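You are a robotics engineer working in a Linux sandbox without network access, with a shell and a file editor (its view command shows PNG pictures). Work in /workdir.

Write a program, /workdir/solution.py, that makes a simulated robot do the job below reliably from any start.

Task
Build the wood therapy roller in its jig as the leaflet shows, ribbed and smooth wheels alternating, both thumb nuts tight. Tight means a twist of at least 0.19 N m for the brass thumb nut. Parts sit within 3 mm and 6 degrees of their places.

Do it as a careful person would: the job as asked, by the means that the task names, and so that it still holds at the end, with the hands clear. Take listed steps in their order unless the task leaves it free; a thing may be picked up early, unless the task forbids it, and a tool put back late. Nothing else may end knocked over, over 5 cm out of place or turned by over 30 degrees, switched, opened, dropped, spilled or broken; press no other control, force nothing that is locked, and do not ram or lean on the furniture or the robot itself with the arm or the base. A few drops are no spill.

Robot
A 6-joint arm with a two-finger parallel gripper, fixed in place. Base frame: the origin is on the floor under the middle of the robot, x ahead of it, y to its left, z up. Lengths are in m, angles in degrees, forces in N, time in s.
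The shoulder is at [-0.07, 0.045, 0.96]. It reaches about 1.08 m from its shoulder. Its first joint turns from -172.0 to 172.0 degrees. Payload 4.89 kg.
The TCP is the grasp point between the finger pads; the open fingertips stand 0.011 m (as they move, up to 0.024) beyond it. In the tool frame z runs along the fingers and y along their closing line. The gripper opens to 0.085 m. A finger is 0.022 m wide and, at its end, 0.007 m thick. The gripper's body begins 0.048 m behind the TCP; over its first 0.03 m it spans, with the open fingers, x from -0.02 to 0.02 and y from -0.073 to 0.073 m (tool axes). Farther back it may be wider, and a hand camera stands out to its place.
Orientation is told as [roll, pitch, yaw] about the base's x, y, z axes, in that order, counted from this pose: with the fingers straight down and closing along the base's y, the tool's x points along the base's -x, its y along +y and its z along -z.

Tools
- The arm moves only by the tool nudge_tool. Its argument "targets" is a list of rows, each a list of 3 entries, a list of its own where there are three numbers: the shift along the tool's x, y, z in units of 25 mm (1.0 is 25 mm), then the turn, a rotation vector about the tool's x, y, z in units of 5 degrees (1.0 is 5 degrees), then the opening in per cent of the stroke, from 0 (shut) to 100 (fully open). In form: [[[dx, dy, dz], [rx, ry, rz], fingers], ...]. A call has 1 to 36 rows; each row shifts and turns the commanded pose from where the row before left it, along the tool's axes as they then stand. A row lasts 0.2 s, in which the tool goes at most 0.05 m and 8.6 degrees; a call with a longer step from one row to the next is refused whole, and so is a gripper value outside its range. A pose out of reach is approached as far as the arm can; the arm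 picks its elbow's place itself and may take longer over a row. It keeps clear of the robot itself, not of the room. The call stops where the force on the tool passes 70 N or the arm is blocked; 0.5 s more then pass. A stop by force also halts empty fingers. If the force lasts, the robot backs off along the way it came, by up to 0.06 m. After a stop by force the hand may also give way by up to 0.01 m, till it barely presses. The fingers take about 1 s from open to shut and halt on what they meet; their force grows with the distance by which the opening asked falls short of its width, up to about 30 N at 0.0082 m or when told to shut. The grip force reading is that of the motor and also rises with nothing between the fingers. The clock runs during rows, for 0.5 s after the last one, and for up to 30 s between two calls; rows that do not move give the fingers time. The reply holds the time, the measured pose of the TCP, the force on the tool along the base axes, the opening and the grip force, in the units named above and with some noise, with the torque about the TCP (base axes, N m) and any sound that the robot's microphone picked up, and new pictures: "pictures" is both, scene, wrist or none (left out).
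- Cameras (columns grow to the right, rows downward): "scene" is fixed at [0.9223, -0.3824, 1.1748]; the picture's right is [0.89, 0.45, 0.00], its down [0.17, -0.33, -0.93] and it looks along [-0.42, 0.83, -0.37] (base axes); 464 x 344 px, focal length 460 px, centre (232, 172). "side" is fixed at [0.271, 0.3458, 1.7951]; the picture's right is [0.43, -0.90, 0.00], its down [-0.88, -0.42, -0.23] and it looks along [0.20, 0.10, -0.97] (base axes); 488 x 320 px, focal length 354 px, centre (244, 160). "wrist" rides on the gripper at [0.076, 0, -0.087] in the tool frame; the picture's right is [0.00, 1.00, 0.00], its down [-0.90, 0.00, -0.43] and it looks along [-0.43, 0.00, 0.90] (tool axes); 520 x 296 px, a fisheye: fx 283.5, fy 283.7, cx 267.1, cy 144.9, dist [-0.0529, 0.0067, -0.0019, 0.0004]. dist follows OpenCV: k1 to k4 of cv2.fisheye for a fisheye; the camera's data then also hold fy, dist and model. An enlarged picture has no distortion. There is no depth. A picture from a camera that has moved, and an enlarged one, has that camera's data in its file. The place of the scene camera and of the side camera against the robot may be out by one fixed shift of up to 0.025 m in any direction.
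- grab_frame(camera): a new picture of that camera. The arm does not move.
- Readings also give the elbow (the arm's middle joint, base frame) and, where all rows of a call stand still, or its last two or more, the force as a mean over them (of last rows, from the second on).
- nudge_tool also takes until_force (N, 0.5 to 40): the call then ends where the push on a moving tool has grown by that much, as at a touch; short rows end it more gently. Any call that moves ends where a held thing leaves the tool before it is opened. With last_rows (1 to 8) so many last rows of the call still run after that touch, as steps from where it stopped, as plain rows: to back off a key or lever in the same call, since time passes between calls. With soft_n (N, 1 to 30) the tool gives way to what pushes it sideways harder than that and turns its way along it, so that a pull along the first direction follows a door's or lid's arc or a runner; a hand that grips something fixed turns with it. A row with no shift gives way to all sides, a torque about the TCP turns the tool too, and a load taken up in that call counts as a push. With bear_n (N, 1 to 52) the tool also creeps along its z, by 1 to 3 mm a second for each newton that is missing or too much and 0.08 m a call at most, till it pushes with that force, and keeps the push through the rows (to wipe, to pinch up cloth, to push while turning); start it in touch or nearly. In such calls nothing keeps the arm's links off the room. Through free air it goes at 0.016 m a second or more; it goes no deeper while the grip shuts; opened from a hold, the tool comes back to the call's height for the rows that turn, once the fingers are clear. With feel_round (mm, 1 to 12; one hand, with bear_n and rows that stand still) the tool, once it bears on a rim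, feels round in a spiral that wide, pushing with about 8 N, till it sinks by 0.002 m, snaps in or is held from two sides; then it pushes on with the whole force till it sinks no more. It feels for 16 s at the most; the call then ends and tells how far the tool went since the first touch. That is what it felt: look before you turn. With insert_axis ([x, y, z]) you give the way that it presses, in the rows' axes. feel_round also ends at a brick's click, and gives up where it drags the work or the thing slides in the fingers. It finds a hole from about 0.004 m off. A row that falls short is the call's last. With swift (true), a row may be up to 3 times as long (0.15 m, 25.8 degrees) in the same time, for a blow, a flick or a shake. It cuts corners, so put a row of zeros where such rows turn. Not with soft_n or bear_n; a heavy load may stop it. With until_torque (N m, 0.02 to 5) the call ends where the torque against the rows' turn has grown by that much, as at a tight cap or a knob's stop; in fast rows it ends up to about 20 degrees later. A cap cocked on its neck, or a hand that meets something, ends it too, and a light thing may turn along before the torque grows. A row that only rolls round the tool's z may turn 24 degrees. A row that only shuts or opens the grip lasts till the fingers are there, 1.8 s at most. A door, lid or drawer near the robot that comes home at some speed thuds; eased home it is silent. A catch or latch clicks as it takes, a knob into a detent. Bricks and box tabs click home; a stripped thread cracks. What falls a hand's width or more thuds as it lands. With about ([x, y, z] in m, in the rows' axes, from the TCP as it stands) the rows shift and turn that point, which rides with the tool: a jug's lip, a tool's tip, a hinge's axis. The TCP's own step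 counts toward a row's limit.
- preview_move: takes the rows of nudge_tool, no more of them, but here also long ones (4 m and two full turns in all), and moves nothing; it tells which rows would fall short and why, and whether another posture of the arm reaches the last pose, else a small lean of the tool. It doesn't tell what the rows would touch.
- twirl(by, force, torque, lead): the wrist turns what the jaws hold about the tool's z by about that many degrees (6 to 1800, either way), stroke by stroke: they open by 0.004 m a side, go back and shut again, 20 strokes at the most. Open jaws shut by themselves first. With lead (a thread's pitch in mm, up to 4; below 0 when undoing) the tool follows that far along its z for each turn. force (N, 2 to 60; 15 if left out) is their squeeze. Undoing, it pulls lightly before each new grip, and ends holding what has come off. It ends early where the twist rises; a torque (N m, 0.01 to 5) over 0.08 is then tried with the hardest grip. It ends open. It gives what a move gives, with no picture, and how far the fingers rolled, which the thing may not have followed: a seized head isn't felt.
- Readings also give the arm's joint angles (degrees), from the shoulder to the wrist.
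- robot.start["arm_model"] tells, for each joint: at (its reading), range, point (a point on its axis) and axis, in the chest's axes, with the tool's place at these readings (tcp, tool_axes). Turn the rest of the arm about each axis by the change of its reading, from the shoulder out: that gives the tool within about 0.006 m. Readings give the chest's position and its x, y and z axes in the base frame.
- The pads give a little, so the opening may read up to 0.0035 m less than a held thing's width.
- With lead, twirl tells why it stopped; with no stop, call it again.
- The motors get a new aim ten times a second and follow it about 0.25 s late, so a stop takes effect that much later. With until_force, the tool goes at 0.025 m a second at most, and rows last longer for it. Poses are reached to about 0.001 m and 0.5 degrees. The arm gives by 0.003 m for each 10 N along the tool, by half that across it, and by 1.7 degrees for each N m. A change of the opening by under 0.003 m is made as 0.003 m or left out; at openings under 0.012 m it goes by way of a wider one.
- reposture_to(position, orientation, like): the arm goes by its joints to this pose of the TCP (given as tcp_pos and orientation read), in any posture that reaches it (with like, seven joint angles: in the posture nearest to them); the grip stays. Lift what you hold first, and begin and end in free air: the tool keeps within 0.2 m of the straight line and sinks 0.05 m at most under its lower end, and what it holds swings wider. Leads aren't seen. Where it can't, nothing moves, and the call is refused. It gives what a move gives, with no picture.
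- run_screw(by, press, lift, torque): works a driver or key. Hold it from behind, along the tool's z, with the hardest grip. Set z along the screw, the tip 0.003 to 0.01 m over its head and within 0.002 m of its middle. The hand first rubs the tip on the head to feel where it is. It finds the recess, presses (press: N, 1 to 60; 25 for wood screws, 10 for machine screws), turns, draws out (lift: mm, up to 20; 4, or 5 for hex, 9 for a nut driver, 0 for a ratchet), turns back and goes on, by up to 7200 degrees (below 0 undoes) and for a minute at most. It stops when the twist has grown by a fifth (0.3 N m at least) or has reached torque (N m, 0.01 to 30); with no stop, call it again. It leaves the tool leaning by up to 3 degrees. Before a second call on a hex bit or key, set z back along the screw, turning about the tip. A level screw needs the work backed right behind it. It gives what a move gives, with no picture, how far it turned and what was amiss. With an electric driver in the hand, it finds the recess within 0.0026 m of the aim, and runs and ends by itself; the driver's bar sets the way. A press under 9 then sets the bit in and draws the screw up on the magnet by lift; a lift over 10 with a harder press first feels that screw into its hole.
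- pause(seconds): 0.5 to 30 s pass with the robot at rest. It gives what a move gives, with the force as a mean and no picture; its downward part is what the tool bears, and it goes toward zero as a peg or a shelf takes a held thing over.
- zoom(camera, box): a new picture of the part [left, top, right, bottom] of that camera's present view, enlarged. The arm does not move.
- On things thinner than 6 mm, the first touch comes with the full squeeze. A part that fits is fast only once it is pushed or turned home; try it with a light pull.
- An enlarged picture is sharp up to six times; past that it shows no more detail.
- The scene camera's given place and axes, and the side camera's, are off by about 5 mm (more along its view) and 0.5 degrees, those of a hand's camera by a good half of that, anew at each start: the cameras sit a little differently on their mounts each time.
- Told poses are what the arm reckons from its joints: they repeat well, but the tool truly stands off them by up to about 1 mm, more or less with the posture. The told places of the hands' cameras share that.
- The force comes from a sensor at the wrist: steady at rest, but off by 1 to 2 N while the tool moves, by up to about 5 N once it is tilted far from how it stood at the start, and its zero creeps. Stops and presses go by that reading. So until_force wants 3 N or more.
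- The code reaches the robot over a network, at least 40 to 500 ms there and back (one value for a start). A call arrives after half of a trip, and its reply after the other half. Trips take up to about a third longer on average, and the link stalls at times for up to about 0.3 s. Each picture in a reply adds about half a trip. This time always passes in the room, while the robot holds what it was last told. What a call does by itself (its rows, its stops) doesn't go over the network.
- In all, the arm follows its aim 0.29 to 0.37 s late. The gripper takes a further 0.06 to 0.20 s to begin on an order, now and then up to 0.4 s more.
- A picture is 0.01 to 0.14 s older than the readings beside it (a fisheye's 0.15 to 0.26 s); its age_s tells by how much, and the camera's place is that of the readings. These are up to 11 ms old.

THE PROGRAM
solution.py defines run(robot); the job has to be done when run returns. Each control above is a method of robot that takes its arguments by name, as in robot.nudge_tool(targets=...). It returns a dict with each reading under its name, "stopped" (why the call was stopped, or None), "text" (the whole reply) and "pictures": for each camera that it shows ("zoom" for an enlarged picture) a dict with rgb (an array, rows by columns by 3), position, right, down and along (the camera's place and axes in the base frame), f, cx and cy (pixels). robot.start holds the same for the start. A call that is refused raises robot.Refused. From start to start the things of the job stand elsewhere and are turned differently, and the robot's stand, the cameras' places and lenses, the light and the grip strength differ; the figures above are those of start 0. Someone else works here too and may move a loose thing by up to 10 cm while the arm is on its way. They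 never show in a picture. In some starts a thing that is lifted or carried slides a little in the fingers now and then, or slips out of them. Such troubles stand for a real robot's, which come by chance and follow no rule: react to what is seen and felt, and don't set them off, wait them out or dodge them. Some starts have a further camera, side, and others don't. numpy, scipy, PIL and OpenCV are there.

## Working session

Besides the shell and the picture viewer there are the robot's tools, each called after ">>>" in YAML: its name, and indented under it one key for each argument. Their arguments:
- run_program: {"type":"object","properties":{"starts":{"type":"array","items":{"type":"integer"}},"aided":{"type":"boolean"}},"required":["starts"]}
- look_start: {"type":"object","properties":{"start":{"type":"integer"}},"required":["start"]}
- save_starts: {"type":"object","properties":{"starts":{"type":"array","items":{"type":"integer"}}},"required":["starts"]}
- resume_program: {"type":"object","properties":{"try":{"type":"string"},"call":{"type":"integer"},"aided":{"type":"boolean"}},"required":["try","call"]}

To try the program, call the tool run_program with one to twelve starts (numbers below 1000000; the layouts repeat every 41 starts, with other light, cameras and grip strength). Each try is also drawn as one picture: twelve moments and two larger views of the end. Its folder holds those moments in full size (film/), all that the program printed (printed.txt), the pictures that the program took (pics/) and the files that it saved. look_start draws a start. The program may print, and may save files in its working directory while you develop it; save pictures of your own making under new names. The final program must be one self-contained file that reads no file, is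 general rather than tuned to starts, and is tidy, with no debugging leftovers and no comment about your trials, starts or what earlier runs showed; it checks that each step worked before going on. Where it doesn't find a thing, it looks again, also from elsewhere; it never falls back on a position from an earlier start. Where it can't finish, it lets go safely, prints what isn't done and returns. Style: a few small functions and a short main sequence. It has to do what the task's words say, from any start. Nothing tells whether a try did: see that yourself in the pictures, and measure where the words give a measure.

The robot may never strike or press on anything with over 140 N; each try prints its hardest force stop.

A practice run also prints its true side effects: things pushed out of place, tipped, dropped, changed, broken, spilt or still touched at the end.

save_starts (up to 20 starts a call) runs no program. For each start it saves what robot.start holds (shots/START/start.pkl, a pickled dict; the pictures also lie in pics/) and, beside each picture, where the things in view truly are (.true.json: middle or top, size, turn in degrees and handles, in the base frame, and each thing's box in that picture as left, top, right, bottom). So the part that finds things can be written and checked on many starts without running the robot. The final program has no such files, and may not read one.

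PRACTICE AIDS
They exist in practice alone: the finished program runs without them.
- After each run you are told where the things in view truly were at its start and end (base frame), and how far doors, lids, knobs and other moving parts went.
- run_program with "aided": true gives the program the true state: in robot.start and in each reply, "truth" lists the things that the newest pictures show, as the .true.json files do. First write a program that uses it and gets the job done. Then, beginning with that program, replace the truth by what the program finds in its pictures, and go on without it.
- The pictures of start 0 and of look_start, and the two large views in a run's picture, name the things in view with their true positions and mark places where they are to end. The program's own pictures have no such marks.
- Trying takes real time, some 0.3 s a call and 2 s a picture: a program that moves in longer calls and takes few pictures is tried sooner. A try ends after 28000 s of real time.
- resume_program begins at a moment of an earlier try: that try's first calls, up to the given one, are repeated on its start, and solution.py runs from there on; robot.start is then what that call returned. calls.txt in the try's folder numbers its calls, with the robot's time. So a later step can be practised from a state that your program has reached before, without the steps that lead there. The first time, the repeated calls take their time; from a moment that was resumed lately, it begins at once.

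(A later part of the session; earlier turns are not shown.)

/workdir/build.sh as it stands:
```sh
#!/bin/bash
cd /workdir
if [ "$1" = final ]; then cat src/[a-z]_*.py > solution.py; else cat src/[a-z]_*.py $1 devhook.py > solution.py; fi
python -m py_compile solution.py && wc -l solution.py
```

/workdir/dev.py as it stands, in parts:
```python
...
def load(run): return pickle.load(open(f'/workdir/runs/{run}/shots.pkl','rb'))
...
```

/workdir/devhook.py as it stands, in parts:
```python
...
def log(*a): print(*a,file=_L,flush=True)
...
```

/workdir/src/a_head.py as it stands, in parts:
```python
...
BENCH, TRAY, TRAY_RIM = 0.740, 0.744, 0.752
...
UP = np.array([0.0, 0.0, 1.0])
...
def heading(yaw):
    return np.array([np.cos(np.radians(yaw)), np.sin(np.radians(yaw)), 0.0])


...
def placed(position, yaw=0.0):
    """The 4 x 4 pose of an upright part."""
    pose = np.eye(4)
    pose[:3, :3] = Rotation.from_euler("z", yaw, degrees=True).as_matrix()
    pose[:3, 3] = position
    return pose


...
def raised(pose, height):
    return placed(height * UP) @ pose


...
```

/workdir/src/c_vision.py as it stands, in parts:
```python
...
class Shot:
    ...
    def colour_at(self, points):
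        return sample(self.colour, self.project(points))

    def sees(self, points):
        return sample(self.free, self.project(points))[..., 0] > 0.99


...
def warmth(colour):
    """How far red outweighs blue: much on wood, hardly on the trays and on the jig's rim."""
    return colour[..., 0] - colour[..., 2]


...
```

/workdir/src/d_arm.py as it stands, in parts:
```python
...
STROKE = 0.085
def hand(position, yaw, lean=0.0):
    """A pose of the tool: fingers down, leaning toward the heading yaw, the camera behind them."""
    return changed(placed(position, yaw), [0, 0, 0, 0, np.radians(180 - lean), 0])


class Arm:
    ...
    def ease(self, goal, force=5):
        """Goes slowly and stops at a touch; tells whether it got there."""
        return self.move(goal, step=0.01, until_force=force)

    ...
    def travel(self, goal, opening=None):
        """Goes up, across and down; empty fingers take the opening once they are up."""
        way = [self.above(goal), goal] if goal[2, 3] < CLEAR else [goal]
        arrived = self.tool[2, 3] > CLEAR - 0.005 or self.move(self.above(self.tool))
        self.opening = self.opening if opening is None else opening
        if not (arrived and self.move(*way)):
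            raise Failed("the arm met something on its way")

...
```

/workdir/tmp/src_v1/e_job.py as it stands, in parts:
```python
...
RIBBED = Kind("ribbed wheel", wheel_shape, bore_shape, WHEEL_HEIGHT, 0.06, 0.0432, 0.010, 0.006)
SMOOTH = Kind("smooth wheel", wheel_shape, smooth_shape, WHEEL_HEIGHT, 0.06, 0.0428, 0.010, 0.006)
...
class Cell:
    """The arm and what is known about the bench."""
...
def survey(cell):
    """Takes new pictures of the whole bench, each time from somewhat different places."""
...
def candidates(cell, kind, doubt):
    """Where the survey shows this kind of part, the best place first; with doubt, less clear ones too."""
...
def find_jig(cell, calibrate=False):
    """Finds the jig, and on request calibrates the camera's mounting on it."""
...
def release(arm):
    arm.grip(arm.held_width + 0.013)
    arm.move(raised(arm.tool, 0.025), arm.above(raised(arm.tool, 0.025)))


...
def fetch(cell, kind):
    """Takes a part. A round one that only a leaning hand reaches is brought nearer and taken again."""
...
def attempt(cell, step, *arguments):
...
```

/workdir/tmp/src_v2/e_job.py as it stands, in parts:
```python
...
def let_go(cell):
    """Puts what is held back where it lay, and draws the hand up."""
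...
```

```bash
cd /workdir && awk '/^fit_nut 0/,/^fit_nut 3/' runs/024_start24/log.txt | cut -c1-200 | head -130
```

```text
fit_nut 0
    #369 t682 rows15 g100  -> [606.4 494.1 920.7] [0.2, 0.0, 109.5] w85.1 F[0.4, 0.6, 1.1] 
    #371 t687 rows21 g100  -> [647.1 443.2 920.1] [0.0, -0.1, -30.1] w85.1 F[0.1, 0.2, 0.6] 
  fit fit_nut stud_shape [370, 372] [616.8 461.4 754.4 y137.0 t0.0] q1.00 step [ 0.4  0.1 -0.7] 
   candidates [(837, 293), (780, 236)]
    #374 t691 rows9 g100  -> [859.2 301.7 920. ] [0.3, 0.0, 20.4] w85.1 F[0.0, 0.2, 1.7] 
  fit match nut_shape [375] [835.9 292.6 744.7 y-0.0 t0.0] q0.86 step [-1.1 -0.4  1.7] 
  fit match nut_shape [375] [835.9 292.6 744.7 y-0.0 t0.0] q0.86 step [-0.3 -0.   1.7] 
  fit inspect nut_shape [375] [836.1 292.6 744.0 y-0.0 t0.0] q0.86 step [0.1 0.  0. ] 
    #376 t694 rows7 g46  -> [835.8 292.7 920.3] [0.0, -0.2, -9.1] w40.1 F[1.2, 0.3, 0.0] 
    #377 t699 rows13 g46 until_force=5 -> [835.8 292.7 819.5] [0.0, -0.1, -9.1] w40.1 F[0.5, 0.9, 1.2] 
  fit match nut_shape [378] [835.6 292.4 744.4 y-0.0 t0.0] q0.81 step [-0.5 -0.2  0.4] 
  fit match nut_shape [378] [835.5 292.4 744.4 y-0.0 t0.0] q0.81 step [-0.1 -0.2  0.4] 
  fit grasp nut_shape [375, 378] [836.0 292.6 743.9 y-0.0 t0.0] q0.88 step [-0.  -0.  -0.1] 
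    #379 t702 rows6 g46 until_force=5 -> [836.1 292.  785.4] [0.0, -0.2, -9.6] w40.1 F[1.2, 0.4, 1.1] 
    #380 t703 rows4 g46 until_force=5 -> [836.2 292.9 770.1] [-0.1, 0.3, -9.1] w40.1 F[0.6, 0.5, 1.3] 
    #381 t705 rows1 g0  -> [836.2 292.9 770.2] [-0.1, 0.3, -9.1] w24.9 F[0.5, 0.2, 1.3] 
  fit measure_held nut_shape [382] [835.6 292.7 744.1 y-9.4 t0.0] q0.78 step [-0.3 -0.1 -0.2] 
    #383 t707 rows5 g0  -> [835.9 292.6 800.4] [-0.1, 0.3, -9.1] w24.9 F[0.4, 0.8, 0.6] 
    #384 t709 rows5 g0  -> [836.1 292.9 920. ] [-0.1, 0.3, -9.1] w24.9 F[-0.1, 0.2, -0.2] 
    #385 t712 rows9 g0  -> [618.2 462.5 922.2] [-0.1, 0.3, -42.9] w24.9 F[0.9, 0.3, 0.1] 
  fit jig_in_place jig_shape [386] [559.6 513.4 740.1 y137.1 t0.0] q0.46 step [-0.2  0.3  0.1] 
  fit measure_held nut_shape [387] [617.9 462.5 890.9 y-43.2 t0.0] q0.85 step [ 0.  -0.1 -4.9] 
  fit measure_held nut_shape [387] [617.9 462.5 890.9 y-43.2 t0.0] q0.85 step [ 0.  -0.1 -0.9] 
  fit measure_held nut_shape [387] [617.5 462.0 901.4 y-43.2 t0.0] q0.55 step [ 0.  -0.7  1.6] 
!! FAILED in fit_nut : the thumb nut has slid in the fingers
recover
set_down
    #388 t716 rows13 g0  -> [836.1 291.8 804.7] [0.1, 0.1, -9.1] w24.9 F[0.3, 0.7, 0.9] 
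    #389 t718 rows6 g0 until_force=5 -> [836.8 292.6 775.2] [-0.1, 0.6, -9.1] w24.9 F[0.7, 0.5, 1.8] stopped in row 6: the force on the tool changed by as much as was asked; the commanded pose now lie
    #390 t720 rows1 g45  -> [836.7 292.5 775.2] [-0.1, 0.6, -9.1] w38.0 F[0.2, 0.7, 1.2] 
    #391 t722 rows6 g45  -> [837.8 292.8 920.4] [-0.1, 0.6, -9.1] w38.0 F[-0.2, 0.3, 0.2] 
    #392 t725 rows11 g100  -> [548.3 502.5 959.6] [0.0, -0.4, 45.6] w84.7 F[0.6, 0.0, 0.6] 
  fit jig_in_place jig_shape [393] [559.7 513.4 739.9 y137.1 t0.0] q0.64 step [-0.3  0.3 -0.1] 
survey
    #394 t728 rows10 g100  -> [ 262.7  499.5 1080.1] [0.0, 0.5, 68.0] w84.7 F[0.8, 0.6, 1.0] 
    #396 t730 rows8 g100  -> [ 451.3  581.4 1081. ] [-0.1, -0.1, 56.4] w84.7 F[-0.2, 0.8, 0.9] 
    #398 t734 rows9 g100  -> [ 484.6  331.6 1079.2] [0.2, 0.0, 37.9] w84.7 F[0.7, 0.2, 0.8] 
    #400 t736 rows7 g100  -> [ 670.8  298.5 1080.5] [0.2, 0.1, 26.1] w84.7 F[0.7, -0.3, 1.4] 
    #402 t741 rows20 g100  -> [559.2 509.1 979. ] [0.2, -0.3, -103.0] w84.7 F[0.2, 0.5, 0.8] 
    #404 t746 rows19 g100  -> [564.6 515.2 980.8] [0.3, -0.1, 17.2] w84.7 F[-0.4, -0.3, 0.4] 
  fit measure_frame tips_shape [403, 405] [560.6 514.8 755.3 y137.0 t0.3] q0.88 step [ 0.1 -1.3  0.3] 
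fit_nut 0
    #406 t750 rows15 g100  -> [605.9 494.  919.8] [0.2, 0.1, 109.7] w84.7 F[-0.1, 0.4, 0.8] 
    #408 t756 rows21 g100  -> [646.3 443.9 920. ] [0.0, 0.0, -30.4] w84.7 F[-0.1, -0.3, 1.0] 
  fit fit_nut stud_shape [407, 409] [617.1 461.3 754.8 y137.0 t0.0] q0.80 step [-0.3  0.1 -0.5] 
   candidates [(780, 236), (837, 293)]
    #410 t760 rows9 g100  -> [802.7 242.9 920.2] [-0.3, 0.0, 18.2] w84.7 F[-0.1, 0.1, 0.9] 
  fit match nut_shape [411] [779.3 236.2 745.5 y0.0 t0.0] q0.85 step [-0.7  0.2  2.5] 
  fit match nut_shape [411] [779.3 236.2 745.4 y0.0 t0.0] q0.86 step [-0.7 -0.2  2.4] 
  fit inspect nut_shape [411] [779.6 236.3 744.0 y0.0 t0.0] q0.84 step [0.3 0.1 0. ] 
    #412 t763 rows7 g46  -> [779.6 237.1 920.1] [0.1, -0.2, -11.7] w39.5 F[0.9, 0.0, 0.4] 
    #413 t768 rows12 g46 until_force=5 -> [779.3 236.3 820.2] [0.1, -0.2, -11.7] w39.5 F[0.1, 0.3, 1.4] 
  fit match nut_shape [414] [779.1 236.1 744.2 y0.0 t0.0] q0.80 step [-0.5 -0.2  0.2] 
  fit match nut_shape [414] [779.1 236.1 744.2 y-0.0 t0.0] q0.81 step [-0.1 -0.2  0.1] 
  fit grasp nut_shape [411, 414] [779.5 236.2 743.9 y0.0 t0.0] q0.84 step [-0.1 -0.1 -0.1] 
    #415 t771 rows6 g46 until_force=5 -> [779.4 236.4 784.4] [-0.1, 0.3, -12.2] w39.5 F[0.5, 1.0, 1.7] 
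    #416 t772 rows4 g46 until_force=5 -> [779.3 236.3 770.2] [0.1, -0.2, -11.7] w39.5 F[0.5, 0.1, 1.8] 
    #417 t774 rows1 g0  -> [779.3 236.2 770.3] [0.1, -0.2, -11.7] w24.9 F[1.4, -0.4, 2.2] 
  fit measure_held nut_shape [418] [779.3 235.9 744.3 y-11.9 t0.0] q0.84 step [-0.2 -0.1 -0.2] 
    #419 t776 rows5 g0  -> [779.  236.4 800.4] [0.1, -0.1, -11.7] w24.9 F[0.7, 0.3, 0.7] 
    #420 t778 rows5 g0  -> [779.3 235.7 919.9] [0.1, -0.1, -11.7] w24.9 F[0.1, 0.3, 0.0] 
    #421 t780 rows9 g0  -> [616.8 460.8 923.6] [0.1, 0.2, -42.8] w24.9 F[0.8, -0.6, -0.1] 
  fit jig_in_place jig_shape [422] [559.2 514.0 740.0 y137.1 t0.0] q0.44 step [0.5 0.2 0. ] 
  fit measure_held nut_shape [423] [616.5 461.3 897.0 y-43.0 t0.5] q0.92 step [ 0.  -0.  -0.1] 
  fit measure_held nut_shape [423] [616.5 461.3 897.0 y-43.0 t0.5] q0.92 step [ 0.  -0.1  3.9] 
  fit measure_held nut_shape [423] [616.4 461.3 897.1 y-43.0 t0.5] q0.92 step [ 0.  -0.  -4.1] 
    #424 t783 rows4 g0 until_force=5 -> [617.6 461.5 906.4] [0.2, -0.5, -42.8] w24.9 F[0.0, 0.1, 0.5] 
    #425 t784 rows2 g0 until_force=5 -> [617.6 461.5 906.5] [0.2, -0.5, -42.8] w24.9 F[0.1, -0.1, 0.4] 
    #426 t786 rows2 g0 until_force=5 -> [616.8 461.3 906.2] [0.1, 0.2, -42.8] w24.9 F[0.3, 0.1, 0.4] 
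    #427 t787 rows4 g0 until_force=6 -> [617.1 461.5 896.7] [-0.2, -0.2, -43.3] w24.9 F[-0.1, -0.4, 0.4] stopped in row 4: the force on the tool changed by as much as was asked; the commanded pose now
  fit run_down nut_shape [428] [617.1 461.4 861.4 y137.0 t0.0] q0.69 step [ 0.1 -0.1 -1.9] 
  fit run_down nut_shape [428] [617.2 461.0 869.4 y137.0 t0.0] q0.97 step [-0.2  0.2  2.1] 
  fit run_down nut_shape [428] [617.2 461.0 869.5 y137.0 t0.0] q0.97 step [-0.2  0.2 -1.9] 
    #429 twirl {'by': 1800, 'force': 15, 'torque': 0.3, 'lead': 1.0} clock: 852.2 | tcp_pos: [0.6172, 0.4616, 0.8951] | orientation: [0.1, -0.2, -123.2] | force: [0.5, 0.2, 1.1] | mean force: [0.6, 0.
  fit run_down nut_shape [430] [617.6 461.1 865.1 y137.0 t0.0] q0.53 step [-0.4 -0.2  1.8] 
  fit run_down nut_shape [430] [616.6 460.8 866.4 y137.0 t0.0] q0.95 step [ 0.1  0.7 -0.9] 
  fit run_down nut_shape [430] [616.7 460.9 866.5 y137.0 t0.0] q0.94 step [ 0.1  0.6 -4.8] 
    #431 twirl {'by': 1800, 'force': 15, 'torque': 0.3, 'lead': 1.0} clock: 915.8 | tcp_pos: [0.6183, 0.4607, 0.8943] | orientation: [-1.0, 0.1, -123.5] | force: [0.4, 0.0, 0.6] | mean force: [0.44, -
  fit run_down nut_shape [432] [617.4 460.0 863.8 y137.0 t0.0] q0.96 step [-1.   0.8  0.5] 
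  fit run_down nut_shape [432] [617.4 460.0 863.8 y137.0 t0.0] q0.96 step [-1.   0.8 -3.5] 
  fit run_down nut_shape [432] [616.9 461.1 871.1 y137.0 t0.0] q0.33 step [ 0.   0.3 -0.2] 
    #433 twirl {'by': 1800, 'force': 15, 'torque': 0.3, 'lead': 1.0} clock: 955.0 | tcp_pos: [0.6175, 0.4602, 0.8944] | orientation: [-0.2, 0.7, -51.0] | force: [0.7, 0.3, 0.6] | mean force: [0.6, -0.
  fit run_down nut_shape [434] [617.0 459.5 863.0 y137.0 t0.0] q0.99 step [-1.1  1.5 -0.3] 
  fit run_down nut_shape [434] [617.0 459.5 863.0 y137.0 t0.0] q0.99 step [-1.1  1.5 -4.3] 
  fit run_down nut_shape [434] [617.1 460.8 870.3 y137.0 t0.0] q0.55 step [-0.2  0.4 -1. ] 
    #435 t956 rows1 g45  -> [617.5 460.2 894.4] [-0.2, 0.7, -51.0] w38.0 F[0.3, -0.4, 0.4] 
    #436 t958 rows3 g45  -> [617.4 460.1 919.8] [-0.2, 0.7, -51.0] w38.0 F[-0.1, -0.7, 0.2] 
fit_nut 3
```

```bash
cd /workdir && cat x9.py; echo ------; cat x7.py; echo -----; cat x8.py; echo ----; cat x5.py; echo; cat dev.py; ls runs/023_start4; cat lg.sh
```

```text
def run(robot):
    cell=Cell(robot); arm=cell.arm; find_jig(cell); attempt(cell,seat_frame)
    rng=np.random.default_rng(int(abs(cell.jig[0,3])*1e7)%100000); seen={}
    for kind in [RIBBED,SMOOTH]*4+[NUT,NUT,BAR]:
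        try:
            fetch(cell,kind); cell.stock[kind].pop(0)
            goal=facing_out(arm,cell.frame@placed([0.026*(kind is not BAR),0,0.13]))@inv(arm.held)
            top=arm.above(arm.tool)
            rows=arm.path(arm.tool,top)+arm.path(top,arm.leaning(goal))+[arm.row()]
        except (Failed,Hopeless) as e: log('TEST skip',e); let_go(cell); continue
        k=int(rng.uniform(0.0,0.75)*len(rows))
        for r in rows[k:]: r[2]=100
        robot.nudge_tool(targets=rows[:k+3][:36]); arm.held=None; arm.opening=STROKE; arm.read(robot.pause(seconds=4))
        here=arm.tool[:3,3].copy()
        arm.move(raised(arm.tool,1.08-here[2]))
        t=robot.grab_frame(camera='wrist')['truth']
        log('TEST',kind.name,k,len(rows),(here*1e3).round(),[(x['name'][:6],np.round(np.array(x['centre'])*1e3).astype(int).tolist(),round(x['tilt'])) for x in t if 1<x['tilt']<179 or x['centre'][2]>0.757 and 'frame' not in x['name']])
    survey(cell)
------

_travel=Arm.travel; _done=set(); _step=[None]; _at=attempt
def attempt(cell,step,*a):
    _step[0]=([k for k,v in globals().items() if v is step][0],a); _step.append(cell); return _at(cell,step,*a)
_rng=np.random.default_rng(SEED)
def travel(arm,goal,opening=None):
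    cell=_step[-1]
    if arm.held is not None and _step[0] not in _done and _step[0][0] in DROPS and over_jig(cell,goal[:3,3],0.02):
        _done.add(_step[0]); rng=np.random.default_rng(int(abs(cell.jig[0,3])*1e7)%100000+len(_done)+SEED)
        arm.move(arm.above(arm.tool))
        rows=arm.path(arm.tool,arm.above(goal))+[arm.row()]
        k=int(rng.uniform(0.15,0.8)*len(rows))
        for r in rows[k:]: r[2]=100
        arm.robot.nudge_tool(targets=rows[:k+3][:36]); arm.held=None; arm.opening=STROKE; arm.read(arm.robot.pause(seconds=3))
        arm.move(raised(arm.tool,0.06)); arm.snap(); 
        t=arm.robot.grab_frame(camera='scene')['truth']
        log('TEST DROP',_step[0],k,len(rows),arm.tool[:2,3]*1e3,[(x['name'],np.round(np.array(x['centre'])*1e3).astype(int).tolist(),round(x['tilt'])) for x in t if 1<x['tilt']<179 or 'frame' in x['name']])
        raise Failed('test drop')
    _travel(arm,goal,opening)
Arm.travel=travel
-----
def run(robot):
    cell=Cell(robot); find_jig(cell)
    try: attempt(cell,seat_frame)
    except Hopeless as e: print('hopeless',e)
----

def run(robot):
    robot.start=dict(robot.start,pictures=robot.grab_frame(camera='wrist')['pictures'],arm_model={'point':[[0.06,0,0]]})
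    cell=Cell(robot); find_jig(cell)
    cell.frame=raised(cell.jig,JIG_FLOOR); cell.frame=cell.frame if abs(nearest(yaw_of(cell.frame)-78,0))<90 else cell.frame@placed(0,180)
    measure_frame(cell)
    attempt(cell,fit_nut,3)
    cell.arm.move(cell.arm.outward(raised(cell.arm.tool, 0.12), -0.1))

import glob,pickle,time,cv2,json
exec(''.join(open(f).read() for f in sorted(glob.glob('/workdir/src/[a-z]_*.py'))))
from mont import mont
np.set_printoptions(precision=2,suppress=True,linewidth=170)
def old(s,mounting=np.zeros(6),width=0.085):
    T=np.eye(4);T[:3,3],T[:3,:3]=s['pose']; return Shot(s,mounting,T,width)
def load(run): return pickle.load(open(f'/workdir/runs/{run}/shots.pkl','rb'))
class Run:
    def __init__(s,name):
        s.dir=glob.glob(f'/workdir/runs/{name}')[0]; s.meta,s.fits=pickle.load(open(s.dir+'/meta.pkl','rb'))
    def shot(s,n):
        m=s.meta[n]; f=[p for p in sorted(glob.glob(s.dir+'/pics/*.png')) if '/000_' not in p][sorted(s.meta).index(n)]
        return Shot(dict(m,rgb=cv2.imread(f)[...,::-1].copy()),m['mounting'],m['tool'],m['width'])
def draw(shot,shape=None,pose=None):
    im=shot.lens['rgb'].copy(); 
    cs,_=cv2.findContours(shot.free.astype(np.uint8),cv2.RETR_LIST,cv2.CHAIN_APPROX_SIMPLE); cv2.drawContours(im,cs,-1,(255,255,0),1)
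    if shape:
        r=shape(carry(np.linalg.inv(pose),shot.pose[:3,3]))
        for q in shot.project(carry(pose,r[:,:3])): cv2.circle(im,(int(round(q[0]*16)),int(round(q[1]*16))),14,(0,255,0),-1,cv2.LINE_AA,4)
    return im
if __name__=='__main__':
    import sys
    R=Run(sys.argv[1]); ims=[]
    for n in map(int,sys.argv[4:]):
        F=[f for f in R.fits if n in f['n']]
        ims.append(draw(R.shot(n),globals()[F[-1]['shape']],F[-1]['pose']) if F else draw(R.shot(n)))
    mont(ims,'tmp/a.png',int(sys.argv[2]),float(sys.argv[3]))
calls.txt
film.png
log.txt
meta.pkl
printed.txt
solution.py
#!/bin/bash
# lg.sh run pattern before after
grep -m${5:-1} -B$3 -A$4 "$2" runs/$1/log.txt | sed 's/stopped in row \([0-9]*\): the force.*/STOP\1/; s/stopped in row.*the held thing.*/LEFT/; s/ until_force=/ uf/; s/_shape//; s/measure_held/mh/; s/  */ /g; s/ pale wheel//; s/ dark wheel//' | cut -c1-170
```

```bash
cd /workdir && python - <<'E'
import json,glob
for s in (4,5,7,12):
    fs=glob.glob(f'shots/{s}/pics/*true.json')+glob.glob(f'shots/{s}/*true.json')
    print(s,fs)
    for f in fs[:1]:
        t=json.load(open(f))
        t=t if isinstance(t,list) else t.get('things',t)
        for x in t: print('  ',x if isinstance(x,str) else {k:v for k,v in x.items() if k in('name','centre','size','yaw','tilt')})
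E
```

```text
4 ['shots/4/pics/000_wrist.true.json', 'shots/4/pics/000_side.true.json', 'shots/4/pics/000_scene.true.json']
   {'name': 'roller jig', 'centre': [0.59, 0.382, 0.751], 'size': [0.26, 0.1, 0.023], 'yaw': 22.0, 'tilt': 0}
   {'name': 'roller frame', 'centre': [0.782, 0.225, 0.805], 'size': [0.2, 0.034, 0.121], 'yaw': 38.0, 'tilt': 0}
   {'name': 'side bar', 'centre': [0.822, 0.174, 0.751], 'size': [0.2, 0.034, 0.014], 'yaw': 38.0, 'tilt': 0}
   {'name': 'ribbed pale wheel', 'centre': [0.37, 0.554, 0.754], 'size': [0.044, 0.042, 0.02], 'yaw': -45.0, 'tilt': 0}
   {'name': 'smooth dark wheel', 'centre': [0.265, 0.554, 0.754], 'size': [0.043, 0.041, 0.02], 'yaw': -45.0, 'tilt': 0}
   {'name': 'ribbed pale wheel', 'centre': [0.422, 0.711, 0.754], 'size': [0.044, 0.042, 0.02], 'yaw': -45.0, 'tilt': 0}
   {'name': 'smooth dark wheel', 'centre': [0.422, 0.606, 0.754], 'size': [0.043, 0.041, 0.02], 'yaw': -45.0, 'tilt': 0}
   {'name': 'ribbed pale wheel', 'centre': [0.37, 0.449, 0.754], 'size': [0.044, 0.042, 0.02], 'yaw': -45.0, 'tilt': 0}
   {'name': 'smooth dark wheel', 'centre': [0.473, 0.644, 0.754], 'size': [0.043, 0.041, 0.02], 'yaw': -96.0, 'tilt': 0}
   {'name': 'ribbed pale wheel', 'centre': [0.317, 0.501, 0.754], 'size': [0.044, 0.042, 0.02], 'yaw': -45.0, 'tilt': 0}
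   {'name': 'smooth dark wheel', 'centre': [0.37, 0.658, 0.754], 'size': [0.043, 0.041, 0.02], 'yaw': -45.0, 'tilt': 0}
   {'name': 'ribbed pale wheel', 'centre': [0.474, 0.554, 0.754], 'size': [0.044, 0.042, 0.02], 'yaw': -45.0, 'tilt': 0}
   {'name': 'smooth dark wheel', 'centre': [0.327, 0.598, 0.754], 'size': [0.043, 0.041, 0.02], 'yaw': 143.0, 'tilt': 0}
   {'name': 'ribbed pale wheel', 'centre': [0.55, 0.724, 0.75], 'size': [0.044, 0.042, 0.02], 'yaw': 144.0, 'tilt': 0}
   {'name': 'smooth dark wheel', 'centre': [0.422, 0.501, 0.754], 'size': [0.043, 0.041, 0.02], 'yaw': -45.0, 'tilt': 0}
   {'name': 'brass thumb nut', 'centre': [0.825, 0.105, 0.751], 'size': [0.026, 0.025, 0.015], 'yaw': -52.0, 'tilt': 0}
5 ['shots/5/pics/000_wrist.true.json', 'shots/5/pics/000_side.true.json', 'shots/5/pics/000_scene.true.json']
   {'name': 'roller jig', 'centre': [0.603, 0.465, 0.751], 'size': [0.26, 0.1, 0.023], 'yaw': -170.0, 'tilt': 0}
   {'name': 'roller frame', 'centre': [0.809, 0.327, 0.805], 'size': [0.2, 0.034, 0.121], 'yaw': 44.0, 'tilt': 0}
   {'name': 'side bar', 'centre': [0.854, 0.28, 0.751], 'size': [0.2, 0.034, 0.014], 'yaw': 44.0, 'tilt': 0}
   {'name': 'ribbed pale wheel', 'centre': [0.405, 0.66, 0.754], 'size': [0.044, 0.042, 0.02], 'yaw': -45.0, 'tilt': 0}
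   {'name': 'smooth dark wheel', 'centre': [0.301, 0.66, 0.754], 'size': [0.043, 0.041, 0.02], 'yaw': -45.0, 'tilt': 0}
   {'name': 'ribbed pale wheel', 'centre': [0.457, 0.817, 0.754], 'size': [0.044, 0.042, 0.02], 'yaw': -45.0, 'tilt': 0}
   {'name': 'smooth dark wheel', 'centre': [0.457, 0.712, 0.754], 'size': [0.043, 0.041, 0.02], 'yaw': -45.0, 'tilt': 0}
   {'name': 'ribbed pale wheel', 'centre': [0.386, 0.552, 0.754], 'size': [0.044, 0.042, 0.02], 'yaw': -117.0, 'tilt': 0}
   {'name': 'smooth dark wheel', 'centre': [0.572, 0.722, 0.754], 'size': [0.043, 0.041, 0.02], 'yaw': -105.0, 'tilt': 0}
   {'name': 'ribbed pale wheel', 'centre': [0.353, 0.607, 0.754], 'size': [0.044, 0.042, 0.02], 'yaw': -45.0, 'tilt': 0}
   {'name': 'smooth dark wheel', 'centre': [0.405, 0.764, 0.754], 'size': [0.043, 0.041, 0.02], 'yaw': -45.0, 'tilt': 0}
   {'name': 'ribbed pale wheel', 'centre': [0.51, 0.66, 0.754], 'size': [0.044, 0.042, 0.02], 'yaw': -45.0, 'tilt': 0}
   {'name': 'smooth dark wheel', 'centre': [0.353, 0.712, 0.754], 'size': [0.043, 0.041, 0.02], 'yaw': -45.0, 'tilt': 0}
   {'name': 'ribbed pale wheel', 'centre': [0.51, 0.764, 0.754], 'size': [0.044, 0.042, 0.02], 'yaw': -45.0, 'tilt': 0}
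   {'name': 'smooth dark wheel', 'centre': [0.457, 0.607, 0.754], 'size': [0.043, 0.041, 0.02], 'yaw': -45.0, 'tilt': 0}
   {'name': 'brass thumb nut', 'centre': [0.864, 0.212, 0.751], 'size': [0.026, 0.025, 0.015], 'yaw': -46.0, 'tilt': 0}
7 ['shots/7/pics/000_wrist.true.json', 'shots/7/pics/000_side.true.json', 'shots/7/pics/000_scene.true.json']
   {'name': 'roller jig', 'centre': [0.703, 0.354, 0.751], 'size': [0.26, 0.1, 0.023], 'yaw': -124.0, 'tilt': 0}
   {'name': 'roller frame', 'centre': [0.851, 0.216, 0.805], 'size': [0.2, 0.034, 0.121], 'yaw': 50.0, 'tilt': 0}
   {'name': 'side bar', 'centre': [0.901, 0.174, 0.751], 'size': [0.2, 0.034, 0.014], 'yaw': 50.0, 'tilt': 0}
   {'name': 'ribbed pale wheel', 'centre': [0.454, 0.561, 0.754], 'size': [0.044, 0.042, 0.02], 'yaw': 134.0, 'tilt': 0}
   {'name': 'smooth dark wheel', 'centre': [0.336, 0.554, 0.754], 'size': [0.043, 0.041, 0.02], 'yaw': -45.0, 'tilt': 0}
   {'name': 'ribbed pale wheel', 'centre': [0.493, 0.711, 0.754], 'size': [0.044, 0.042, 0.02], 'yaw': -45.0, 'tilt': 0}
   {'name': 'smooth dark wheel', 'centre': [0.543, 0.656, 0.754], 'size': [0.043, 0.041, 0.02], 'yaw': 87.0, 'tilt': 0}
   {'name': 'ribbed pale wheel', 'centre': [0.441, 0.449, 0.754], 'size': [0.044, 0.042, 0.02], 'yaw': -45.0, 'tilt': 0}
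   {'name': 'smooth dark wheel', 'centre': [0.665, 0.574, 0.75], 'size': [0.043, 0.041, 0.02], 'yaw': 21.0, 'tilt': 0}
   {'name': 'ribbed pale wheel', 'centre': [0.388, 0.501, 0.754], 'size': [0.044, 0.042, 0.02], 'yaw': -45.0, 'tilt': 0}
   {'name': 'smooth dark wheel', 'centre': [0.441, 0.658, 0.754], 'size': [0.043, 0.041, 0.02], 'yaw': -45.0, 'tilt': 0}
   {'name': 'ribbed pale wheel', 'centre': [0.568, 0.582, 0.754], 'size': [0.044, 0.042, 0.02], 'yaw': -54.0, 'tilt': 0}
   {'name': 'smooth dark wheel', 'centre': [0.388, 0.606, 0.754], 'size': [0.043, 0.041, 0.02], 'yaw': -45.0, 'tilt': 0}
   {'name': 'ribbed pale wheel', 'centre': [0.594, 0.715, 0.75], 'size': [0.044, 0.042, 0.02], 'yaw': -66.0, 'tilt': 0}
   {'name': 'smooth dark wheel', 'centre': [0.493, 0.501, 0.754], 'size': [0.043, 0.041, 0.02], 'yaw': -45.0, 'tilt': 0}
   {'name': 'brass thumb nut', 'centre': [0.918, 0.108, 0.751], 'size': [0.026, 0.025, 0.015], 'yaw': -40.0, 'tilt': 0}
12 ['shots/12/pics/000_wrist.true.json', 'shots/12/pics/000_side.true.json', 'shots/12/pics/000_scene.true.json']
   {'name': 'roller jig', 'centre': [0.711, 0.413, 0.751], 'size': [0.26, 0.1, 0.023], 'yaw': 40.0, 'tilt': 0}
   {'name': 'roller frame', 'centre': [0.878, 0.219, 0.805], 'size': [0.2, 0.034, 0.121], 'yaw': 31.0, 'tilt': 0}
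   {'name': 'side bar', 'centre': [0.911, 0.163, 0.751], 'size': [0.2, 0.034, 0.014], 'yaw': 31.0, 'tilt': 0}
   {'name': 'ribbed pale wheel', 'centre': [0.516, 0.565, 0.754], 'size': [0.044, 0.042, 0.02], 'yaw': -46.0, 'tilt': 0}
   {'name': 'smooth dark wheel', 'centre': [0.397, 0.565, 0.754], 'size': [0.043, 0.041, 0.02], 'yaw': -139.0, 'tilt': 0}
   {'name': 'ribbed pale wheel', 'centre': [0.57, 0.721, 0.754], 'size': [0.044, 0.042, 0.02], 'yaw': -46.0, 'tilt': 0}
   {'name': 'smooth dark wheel', 'centre': [0.613, 0.662, 0.754], 'size': [0.043, 0.041, 0.02], 'yaw': 96.0, 'tilt': 0}
   {'name': 'ribbed pale wheel', 'centre': [0.515, 0.46, 0.754], 'size': [0.044, 0.042, 0.02], 'yaw': -46.0, 'tilt': 0}
   {'name': 'smooth dark wheel', 'centre': [0.659, 0.611, 0.754], 'size': [0.043, 0.041, 0.02], 'yaw': 155.0, 'tilt': 0}
   {'name': 'ribbed pale wheel', 'centre': [0.463, 0.513, 0.754], 'size': [0.044, 0.042, 0.02], 'yaw': -46.0, 'tilt': 0}
   {'name': 'smooth dark wheel', 'centre': [0.508, 0.672, 0.754], 'size': [0.043, 0.041, 0.02], 'yaw': 151.0, 'tilt': 0}
   {'name': 'ribbed pale wheel', 'centre': [0.621, 0.564, 0.754], 'size': [0.044, 0.042, 0.02], 'yaw': -46.0, 'tilt': 0}
   {'name': 'smooth dark wheel', 'centre': [0.464, 0.618, 0.754], 'size': [0.043, 0.041, 0.02], 'yaw': -46.0, 'tilt': 0}
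   {'name': 'ribbed pale wheel', 'centre': [0.705, 0.714, 0.75], 'size': [0.044, 0.042, 0.02], 'yaw': -64.0, 'tilt': 0}
   {'name': 'smooth dark wheel', 'centre': [0.568, 0.512, 0.754], 'size': [0.043, 0.041, 0.02], 'yaw': -46.0, 'tilt': 0}
   {'name': 'brass thumb nut', 'centre': [0.906, 0.094, 0.751], 'size': [0.026, 0.025, 0.015], 'yaw': -59.0, 'tilt': 0}
```

```bash
cd /workdir && cat > x10.py <<'E'

def rim_point(cell, start, yaw):
    pts=np.array([[*(start[:2]+d*heading(yaw)[:2]),TRAY_RIM] for d in np.arange(0.0,0.2,0.001)])
    w=[]
    for p in pts:
        c=[warmth(s.colour_at(p[None,None]))[0,0] for s in cell.views[:] if s.sees(p[None,None])[0,0]]
        w.append(np.median(c)>cell.wooden if c else True)
    w=np.array(w)
    for i in range(len(w)-60):
        if w[i:i+60].mean()>0.95 and w[i]: return pts[i]
def run(robot):
    cell=Cell(robot); arm=cell.arm; find_jig(cell); attempt(cell,seat_frame)
    rng=np.random.default_rng(int(abs(cell.jig[0,3])*1e7)%100000)
    for kind in (RIBBED,SMOOTH): cell.stock[kind]=candidates(cell,kind,0)
    allw=sorted(cell.stock[RIBBED]+cell.stock[SMOOTH],key=arm.distance)
    near=allw[0][:3,3].copy()
    plan=[]
    for off,d in((0.0,0.012),(0.075,-0.003)):
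        p=rim_point(cell,near+off*heading(135),225); plan.append(p+d*heading(45)-p[2]*UP+(TRAY_RIM+0.001)*UP)
    p=rim_point(cell,near+0.148*heading(135),225); plan.append(p+0.016*heading(45)-p[2]*UP+(TRAY_RIM+0.001)*UP)
    kinds=[RIBBED,SMOOTH,RIBBED,SMOOTH] if rng.random()<0.5 else [SMOOTH,RIBBED,SMOOTH,RIBBED]
    for i,kind in enumerate(kinds):
        try:
            fetch(cell,kind); cell.stock[kind].pop(0)
            if i<3: p=plan[i]; yaw=45
            else:
                other=cell.stock[RIBBED][0] if rng.random()<0.5 else cell.stock[SMOOTH][0]
                p=other[:3,3]+rng.uniform(0.026,0.036)*heading(225); p[2]=TRAY+0.022; yaw=45
            arm.travel(raised(placed(p,yaw),0.03)@inv(arm.held)); arm.ease(placed(p,yaw)@inv(arm.held)); release(arm)
        except (Failed,Hopeless) as e: log('TEST skip',e); let_go(cell); continue
    arm.travel(hand(arm.pivot+0.6*heading(55)+1.0*UP,55),STROKE)
    t=robot.grab_frame(camera='wrist')['truth']
    log('TEST',[(x['name'][:6],np.round(np.array(x['centre'])*1e3).astype(int).tolist(),round(x['tilt'])) for x in t if 1<x['tilt']<179 or x['centre'][2]>0.757 and 'frame' not in x['name']])
    survey(cell)
    try:
        for layer in range(2):
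            for rod in (1,2,3): attempt(cell,thread_wheel,layer,rod)
    except Hopeless as e: print('hopeless',e); let_go(cell)
E
./build.sh x10.py
```

```text
1124 solution.py
```

>>> run_program:
  starts: [4,5,7,12]
  aided: true

```text
start 4: the program ran to its end; ended at 1010 s after 561 calls; force stops 0; side effects: none; picture: runs/025_start4/film.png
truly, at the start (base frame, m): roller jig middle [0.59, 0.382, 0.751], turned 22.0 degrees; roller frame middle [0.782, 0.225, 0.805], turned 38.0 degrees; side bar middle [0.822, 0.174, 0.751], turned 38.0 degrees; ribbed pale wheel middle [0.37, 0.554, 0.754], turned -45.0 degrees; smooth dark wheel middle [0.265, 0.554, 0.754], turned -45.0 degrees; ribbed pale wheel middle [0.422, 0.711, 0.754], turned -45.0 degrees; smooth dark wheel middle [0.422, 0.606, 0.754], turned -45.0 degrees; ribbed pale wheel middle [0.37, 0.449, 0.754], turned -45.0 degrees; smooth dark wheel middle [0.473, 0.644, 0.754], turned -96.0 degrees; ribbed pale wheel middle [0.317, 0.501, 0.754], turned -45.0 degrees; smooth dark wheel middle [0.37, 0.658, 0.754], turned -45.0 degrees; ribbed pale wheel middle [0.474, 0.554, 0.754], turned -45.0 degrees; smooth dark wheel middle [0.327, 0.598, 0.754], turned 143.0 degrees; ribbed pale wheel middle [0.55, 0.724, 0.75], turned 144.0 degrees; smooth dark wheel middle [0.422, 0.501, 0.754], turned -45.0 degrees; brass thumb nut middle [0.825, 0.105, 0.751], turned -52.0 degrees
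truly, at the end (base frame, m): roller jig middle [0.59, 0.382, 0.751], turned 22.0 degrees; roller frame middle [0.59, 0.382, 0.816], turned -158.0 degrees; side bar middle [0.822, 0.174, 0.751], turned 38.0 degrees; ribbed pale wheel middle [0.37, 0.553, 0.754], turned -45.0 degrees; smooth dark wheel middle [0.279, 0.466, 0.757], turned -14.0 degrees; ribbed pale wheel middle [0.422, 0.71, 0.754], turned -45.0 degrees; smooth dark wheel middle [0.422, 0.606, 0.754], turned -45.0 degrees; ribbed pale wheel middle [0.505, 0.453, 0.75], turned -115.0 degrees; smooth dark wheel middle [0.473, 0.644, 0.754], turned -96.0 degrees; ribbed pale wheel middle [0.247, 0.532, 0.759], turned -71.0 degrees; smooth dark wheel middle [0.37, 0.658, 0.754], turned -45.0 degrees; ribbed pale wheel middle [0.474, 0.554, 0.754], turned -45.0 degrees; smooth dark wheel middle [0.327, 0.597, 0.754], turned 142.0 degrees; ribbed pale wheel middle [0.55, 0.724, 0.75], turned 144.0 degrees; smooth dark wheel middle [0.299, 0.57, 0.76], turned 27.0 degrees; brass thumb nut middle [0.825, 0.105, 0.751], turned -52.0 degrees
hopeless the ribbed wheel does not go into its place

start 5: the program ran to its end; ended at 589 s after 279 calls; force stops 0; side effects: none; picture: runs/025_start5/film.png
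truly, at the start (base frame, m): roller jig middle [0.603, 0.465, 0.751], turned -170.0 degrees; roller frame middle [0.809, 0.327, 0.805], turned 44.0 degrees; side bar middle [0.854, 0.28, 0.751], turned 44.0 degrees; ribbed pale wheel middle [0.405, 0.66, 0.754], turned -45.0 degrees; smooth dark wheel middle [0.301, 0.66, 0.754], turned -45.0 degrees; ribbed pale wheel middle [0.457, 0.817, 0.754], turned -45.0 degrees; smooth dark wheel middle [0.457, 0.712, 0.754], turned -45.0 degrees; ribbed pale wheel middle [0.386, 0.552, 0.754], turned -117.0 degrees; smooth dark wheel middle [0.572, 0.722, 0.754], turned -105.0 degrees; ribbed pale wheel middle [0.353, 0.607, 0.754], turned -45.0 degrees; smooth dark wheel middle [0.405, 0.764, 0.754], turned -45.0 degrees; ribbed pale wheel middle [0.51, 0.66, 0.754], turned -45.0 degrees; smooth dark wheel middle [0.353, 0.712, 0.754], turned -45.0 degrees; ribbed pale wheel middle [0.51, 0.764, 0.754], turned -45.0 degrees; smooth dark wheel middle [0.457, 0.607, 0.754], turned -45.0 degrees; brass thumb nut middle [0.864, 0.212, 0.751], turned -46.0 degrees
truly, at the end (base frame, m): roller jig middle [0.603, 0.465, 0.751], turned -170.0 degrees; roller frame middle [0.603, 0.465, 0.816], turned -170.0 degrees; side bar middle [0.854, 0.28, 0.751], turned 44.0 degrees; ribbed pale wheel middle [0.328, 0.687, 0.763], turned -61.0 degrees; smooth dark wheel middle [0.373, 0.54, 0.774], turned 0.0 degrees; ribbed pale wheel middle [0.458, 0.817, 0.754], turned -45.0 degrees; smooth dark wheel middle [0.458, 0.712, 0.754], turned -45.0 degrees; ribbed pale wheel middle [0.386, 0.552, 0.754], turned -117.0 degrees; smooth dark wheel middle [0.572, 0.722, 0.754], turned -105.0 degrees; ribbed pale wheel middle [0.307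, 0.578, 0.757], turned -49.0 degrees; smooth dark wheel middle [0.405, 0.765, 0.754], turned -45.0 degrees; ribbed pale wheel middle [0.437, 0.625, 0.754], turned -44.0 degrees; smooth dark wheel middle [0.353, 0.712, 0.754], turned -45.0 degrees; ribbed pale wheel middle [0.51, 0.764, 0.754], turned -45.0 degrees; smooth dark wheel middle [0.275, 0.651, 0.758], turned -136.0 degrees; brass thumb nut middle [0.864, 0.212, 0.751], turned -46.0 degrees
hopeless the ribbed wheel has been moved

start 7: the program ran to its end; ended at 797 s after 511 calls; force stops 0; side effects: none; picture: runs/025_start7/film.png
truly, at the start (base frame, m): roller jig middle [0.703, 0.354, 0.751], turned -124.0 degrees; roller frame middle [0.851, 0.216, 0.805], turned 50.0 degrees; side bar middle [0.901, 0.174, 0.751], turned 50.0 degrees; ribbed pale wheel middle [0.454, 0.561, 0.754], turned 134.0 degrees; smooth dark wheel middle [0.336, 0.554, 0.754], turned -45.0 degrees; ribbed pale wheel middle [0.493, 0.711, 0.754], turned -45.0 degrees; smooth dark wheel middle [0.543, 0.656, 0.754], turned 87.0 degrees; ribbed pale wheel middle [0.441, 0.449, 0.754], turned -45.0 degrees; smooth dark wheel middle [0.665, 0.574, 0.75], turned 21.0 degrees; ribbed pale wheel middle [0.388, 0.501, 0.754], turned -45.0 degrees; smooth dark wheel middle [0.441, 0.658, 0.754], turned -45.0 degrees; ribbed pale wheel middle [0.568, 0.582, 0.754], turned -54.0 degrees; smooth dark wheel middle [0.388, 0.606, 0.754], turned -45.0 degrees; ribbed pale wheel middle [0.594, 0.715, 0.75], turned -66.0 degrees; smooth dark wheel middle [0.493, 0.501, 0.754], turned -45.0 degrees; brass thumb nut middle [0.918, 0.108, 0.751], turned -40.0 degrees
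truly, at the end (base frame, m): roller jig middle [0.703, 0.354, 0.751], turned -124.0 degrees; roller frame middle [0.704, 0.354, 0.816], turned 56.0 degrees; side bar middle [0.901, 0.174, 0.751], turned 50.0 degrees; ribbed pale wheel middle [0.454, 0.561, 0.754], turned 134.0 degrees; smooth dark wheel middle [0.354, 0.462, 0.757], turned -14.0 degrees; ribbed pale wheel middle [0.493, 0.711, 0.754], turned -45.0 degrees; smooth dark wheel middle [0.543, 0.656, 0.754], turned 87.0 degrees; ribbed pale wheel middle [0.419, 0.424, 0.76], turned -81.0 degrees; smooth dark wheel middle [0.665, 0.574, 0.75], turned 21.0 degrees; ribbed pale wheel middle [0.318, 0.532, 0.759], turned -53.0 degrees; smooth dark wheel middle [0.441, 0.658, 0.754], turned -45.0 degrees; ribbed pale wheel middle [0.568, 0.582, 0.754], turned -54.0 degrees; smooth dark wheel middle [0.389, 0.606, 0.754], turned -45.0 degrees; ribbed pale wheel middle [0.594, 0.715, 0.75], turned -66.0 degrees; smooth dark wheel middle [0.361, 0.577, 0.759], turned 17.0 degrees; brass thumb nut middle [0.918, 0.108, 0.751], turned -40.0 degrees
hopeless the ribbed wheel has been moved

start 12: the program ran to its end; ended at 553 s after 264 calls; force stops 0; side effects: none; picture: runs/025_start12/film.png
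truly, at the start (base frame, m): roller jig middle [0.711, 0.413, 0.751], turned 40.0 degrees; roller frame middle [0.878, 0.219, 0.805], turned 31.0 degrees; side bar middle [0.911, 0.163, 0.751], turned 31.0 degrees; ribbed pale wheel middle [0.516, 0.565, 0.754], turned -46.0 degrees; smooth dark wheel middle [0.397, 0.565, 0.754], turned -139.0 degrees; ribbed pale wheel middle [0.57, 0.721, 0.754], turned -46.0 degrees; smooth dark wheel middle [0.613, 0.662, 0.754], turned 96.0 degrees; ribbed pale wheel middle [0.515, 0.46, 0.754], turned -46.0 degrees; smooth dark wheel middle [0.659, 0.611, 0.754], turned 155.0 degrees; ribbed pale wheel middle [0.463, 0.513, 0.754], turned -46.0 degrees; smooth dark wheel middle [0.508, 0.672, 0.754], turned 151.0 degrees; ribbed pale wheel middle [0.621, 0.564, 0.754], turned -46.0 degrees; smooth dark wheel middle [0.464, 0.618, 0.754], turned -46.0 degrees; ribbed pale wheel middle [0.705, 0.714, 0.75], turned -64.0 degrees; smooth dark wheel middle [0.568, 0.512, 0.754], turned -46.0 degrees; brass thumb nut middle [0.906, 0.094, 0.751], turned -59.0 degrees
truly, at the end (base frame, m): roller jig middle [0.711, 0.413, 0.751], turned 40.0 degrees; roller frame middle [0.712, 0.413, 0.816], turned 40.0 degrees; side bar middle [0.911, 0.163, 0.751], turned 31.0 degrees; ribbed pale wheel middle [0.516, 0.565, 0.754], turned -46.0 degrees; smooth dark wheel middle [0.478, 0.423, 0.757], turned -127.0 degrees; ribbed pale wheel middle [0.57, 0.721, 0.754], turned -46.0 degrees; smooth dark wheel middle [0.613, 0.662, 0.754], turned 96.0 degrees; ribbed pale wheel middle [0.428, 0.474, 0.757], turned -74.0 degrees; smooth dark wheel middle [0.66, 0.611, 0.754], turned 155.0 degrees; ribbed pale wheel middle [0.44, 0.596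, 0.763], turned -50.0 degrees; smooth dark wheel middle [0.508, 0.671, 0.754], turned 151.0 degrees; ribbed pale wheel middle [0.621, 0.564, 0.754], turned -46.0 degrees; smooth dark wheel middle [0.465, 0.617, 0.754], turned -46.0 degrees; ribbed pale wheel middle [0.705, 0.714, 0.75], turned -64.0 degrees; smooth dark wheel middle [0.393, 0.547, 0.758], turned 23.0 degrees; brass thumb nut middle [0.906, 0.094, 0.751], turned -59.0 degrees
hopeless the ribbed wheel has been moved
```

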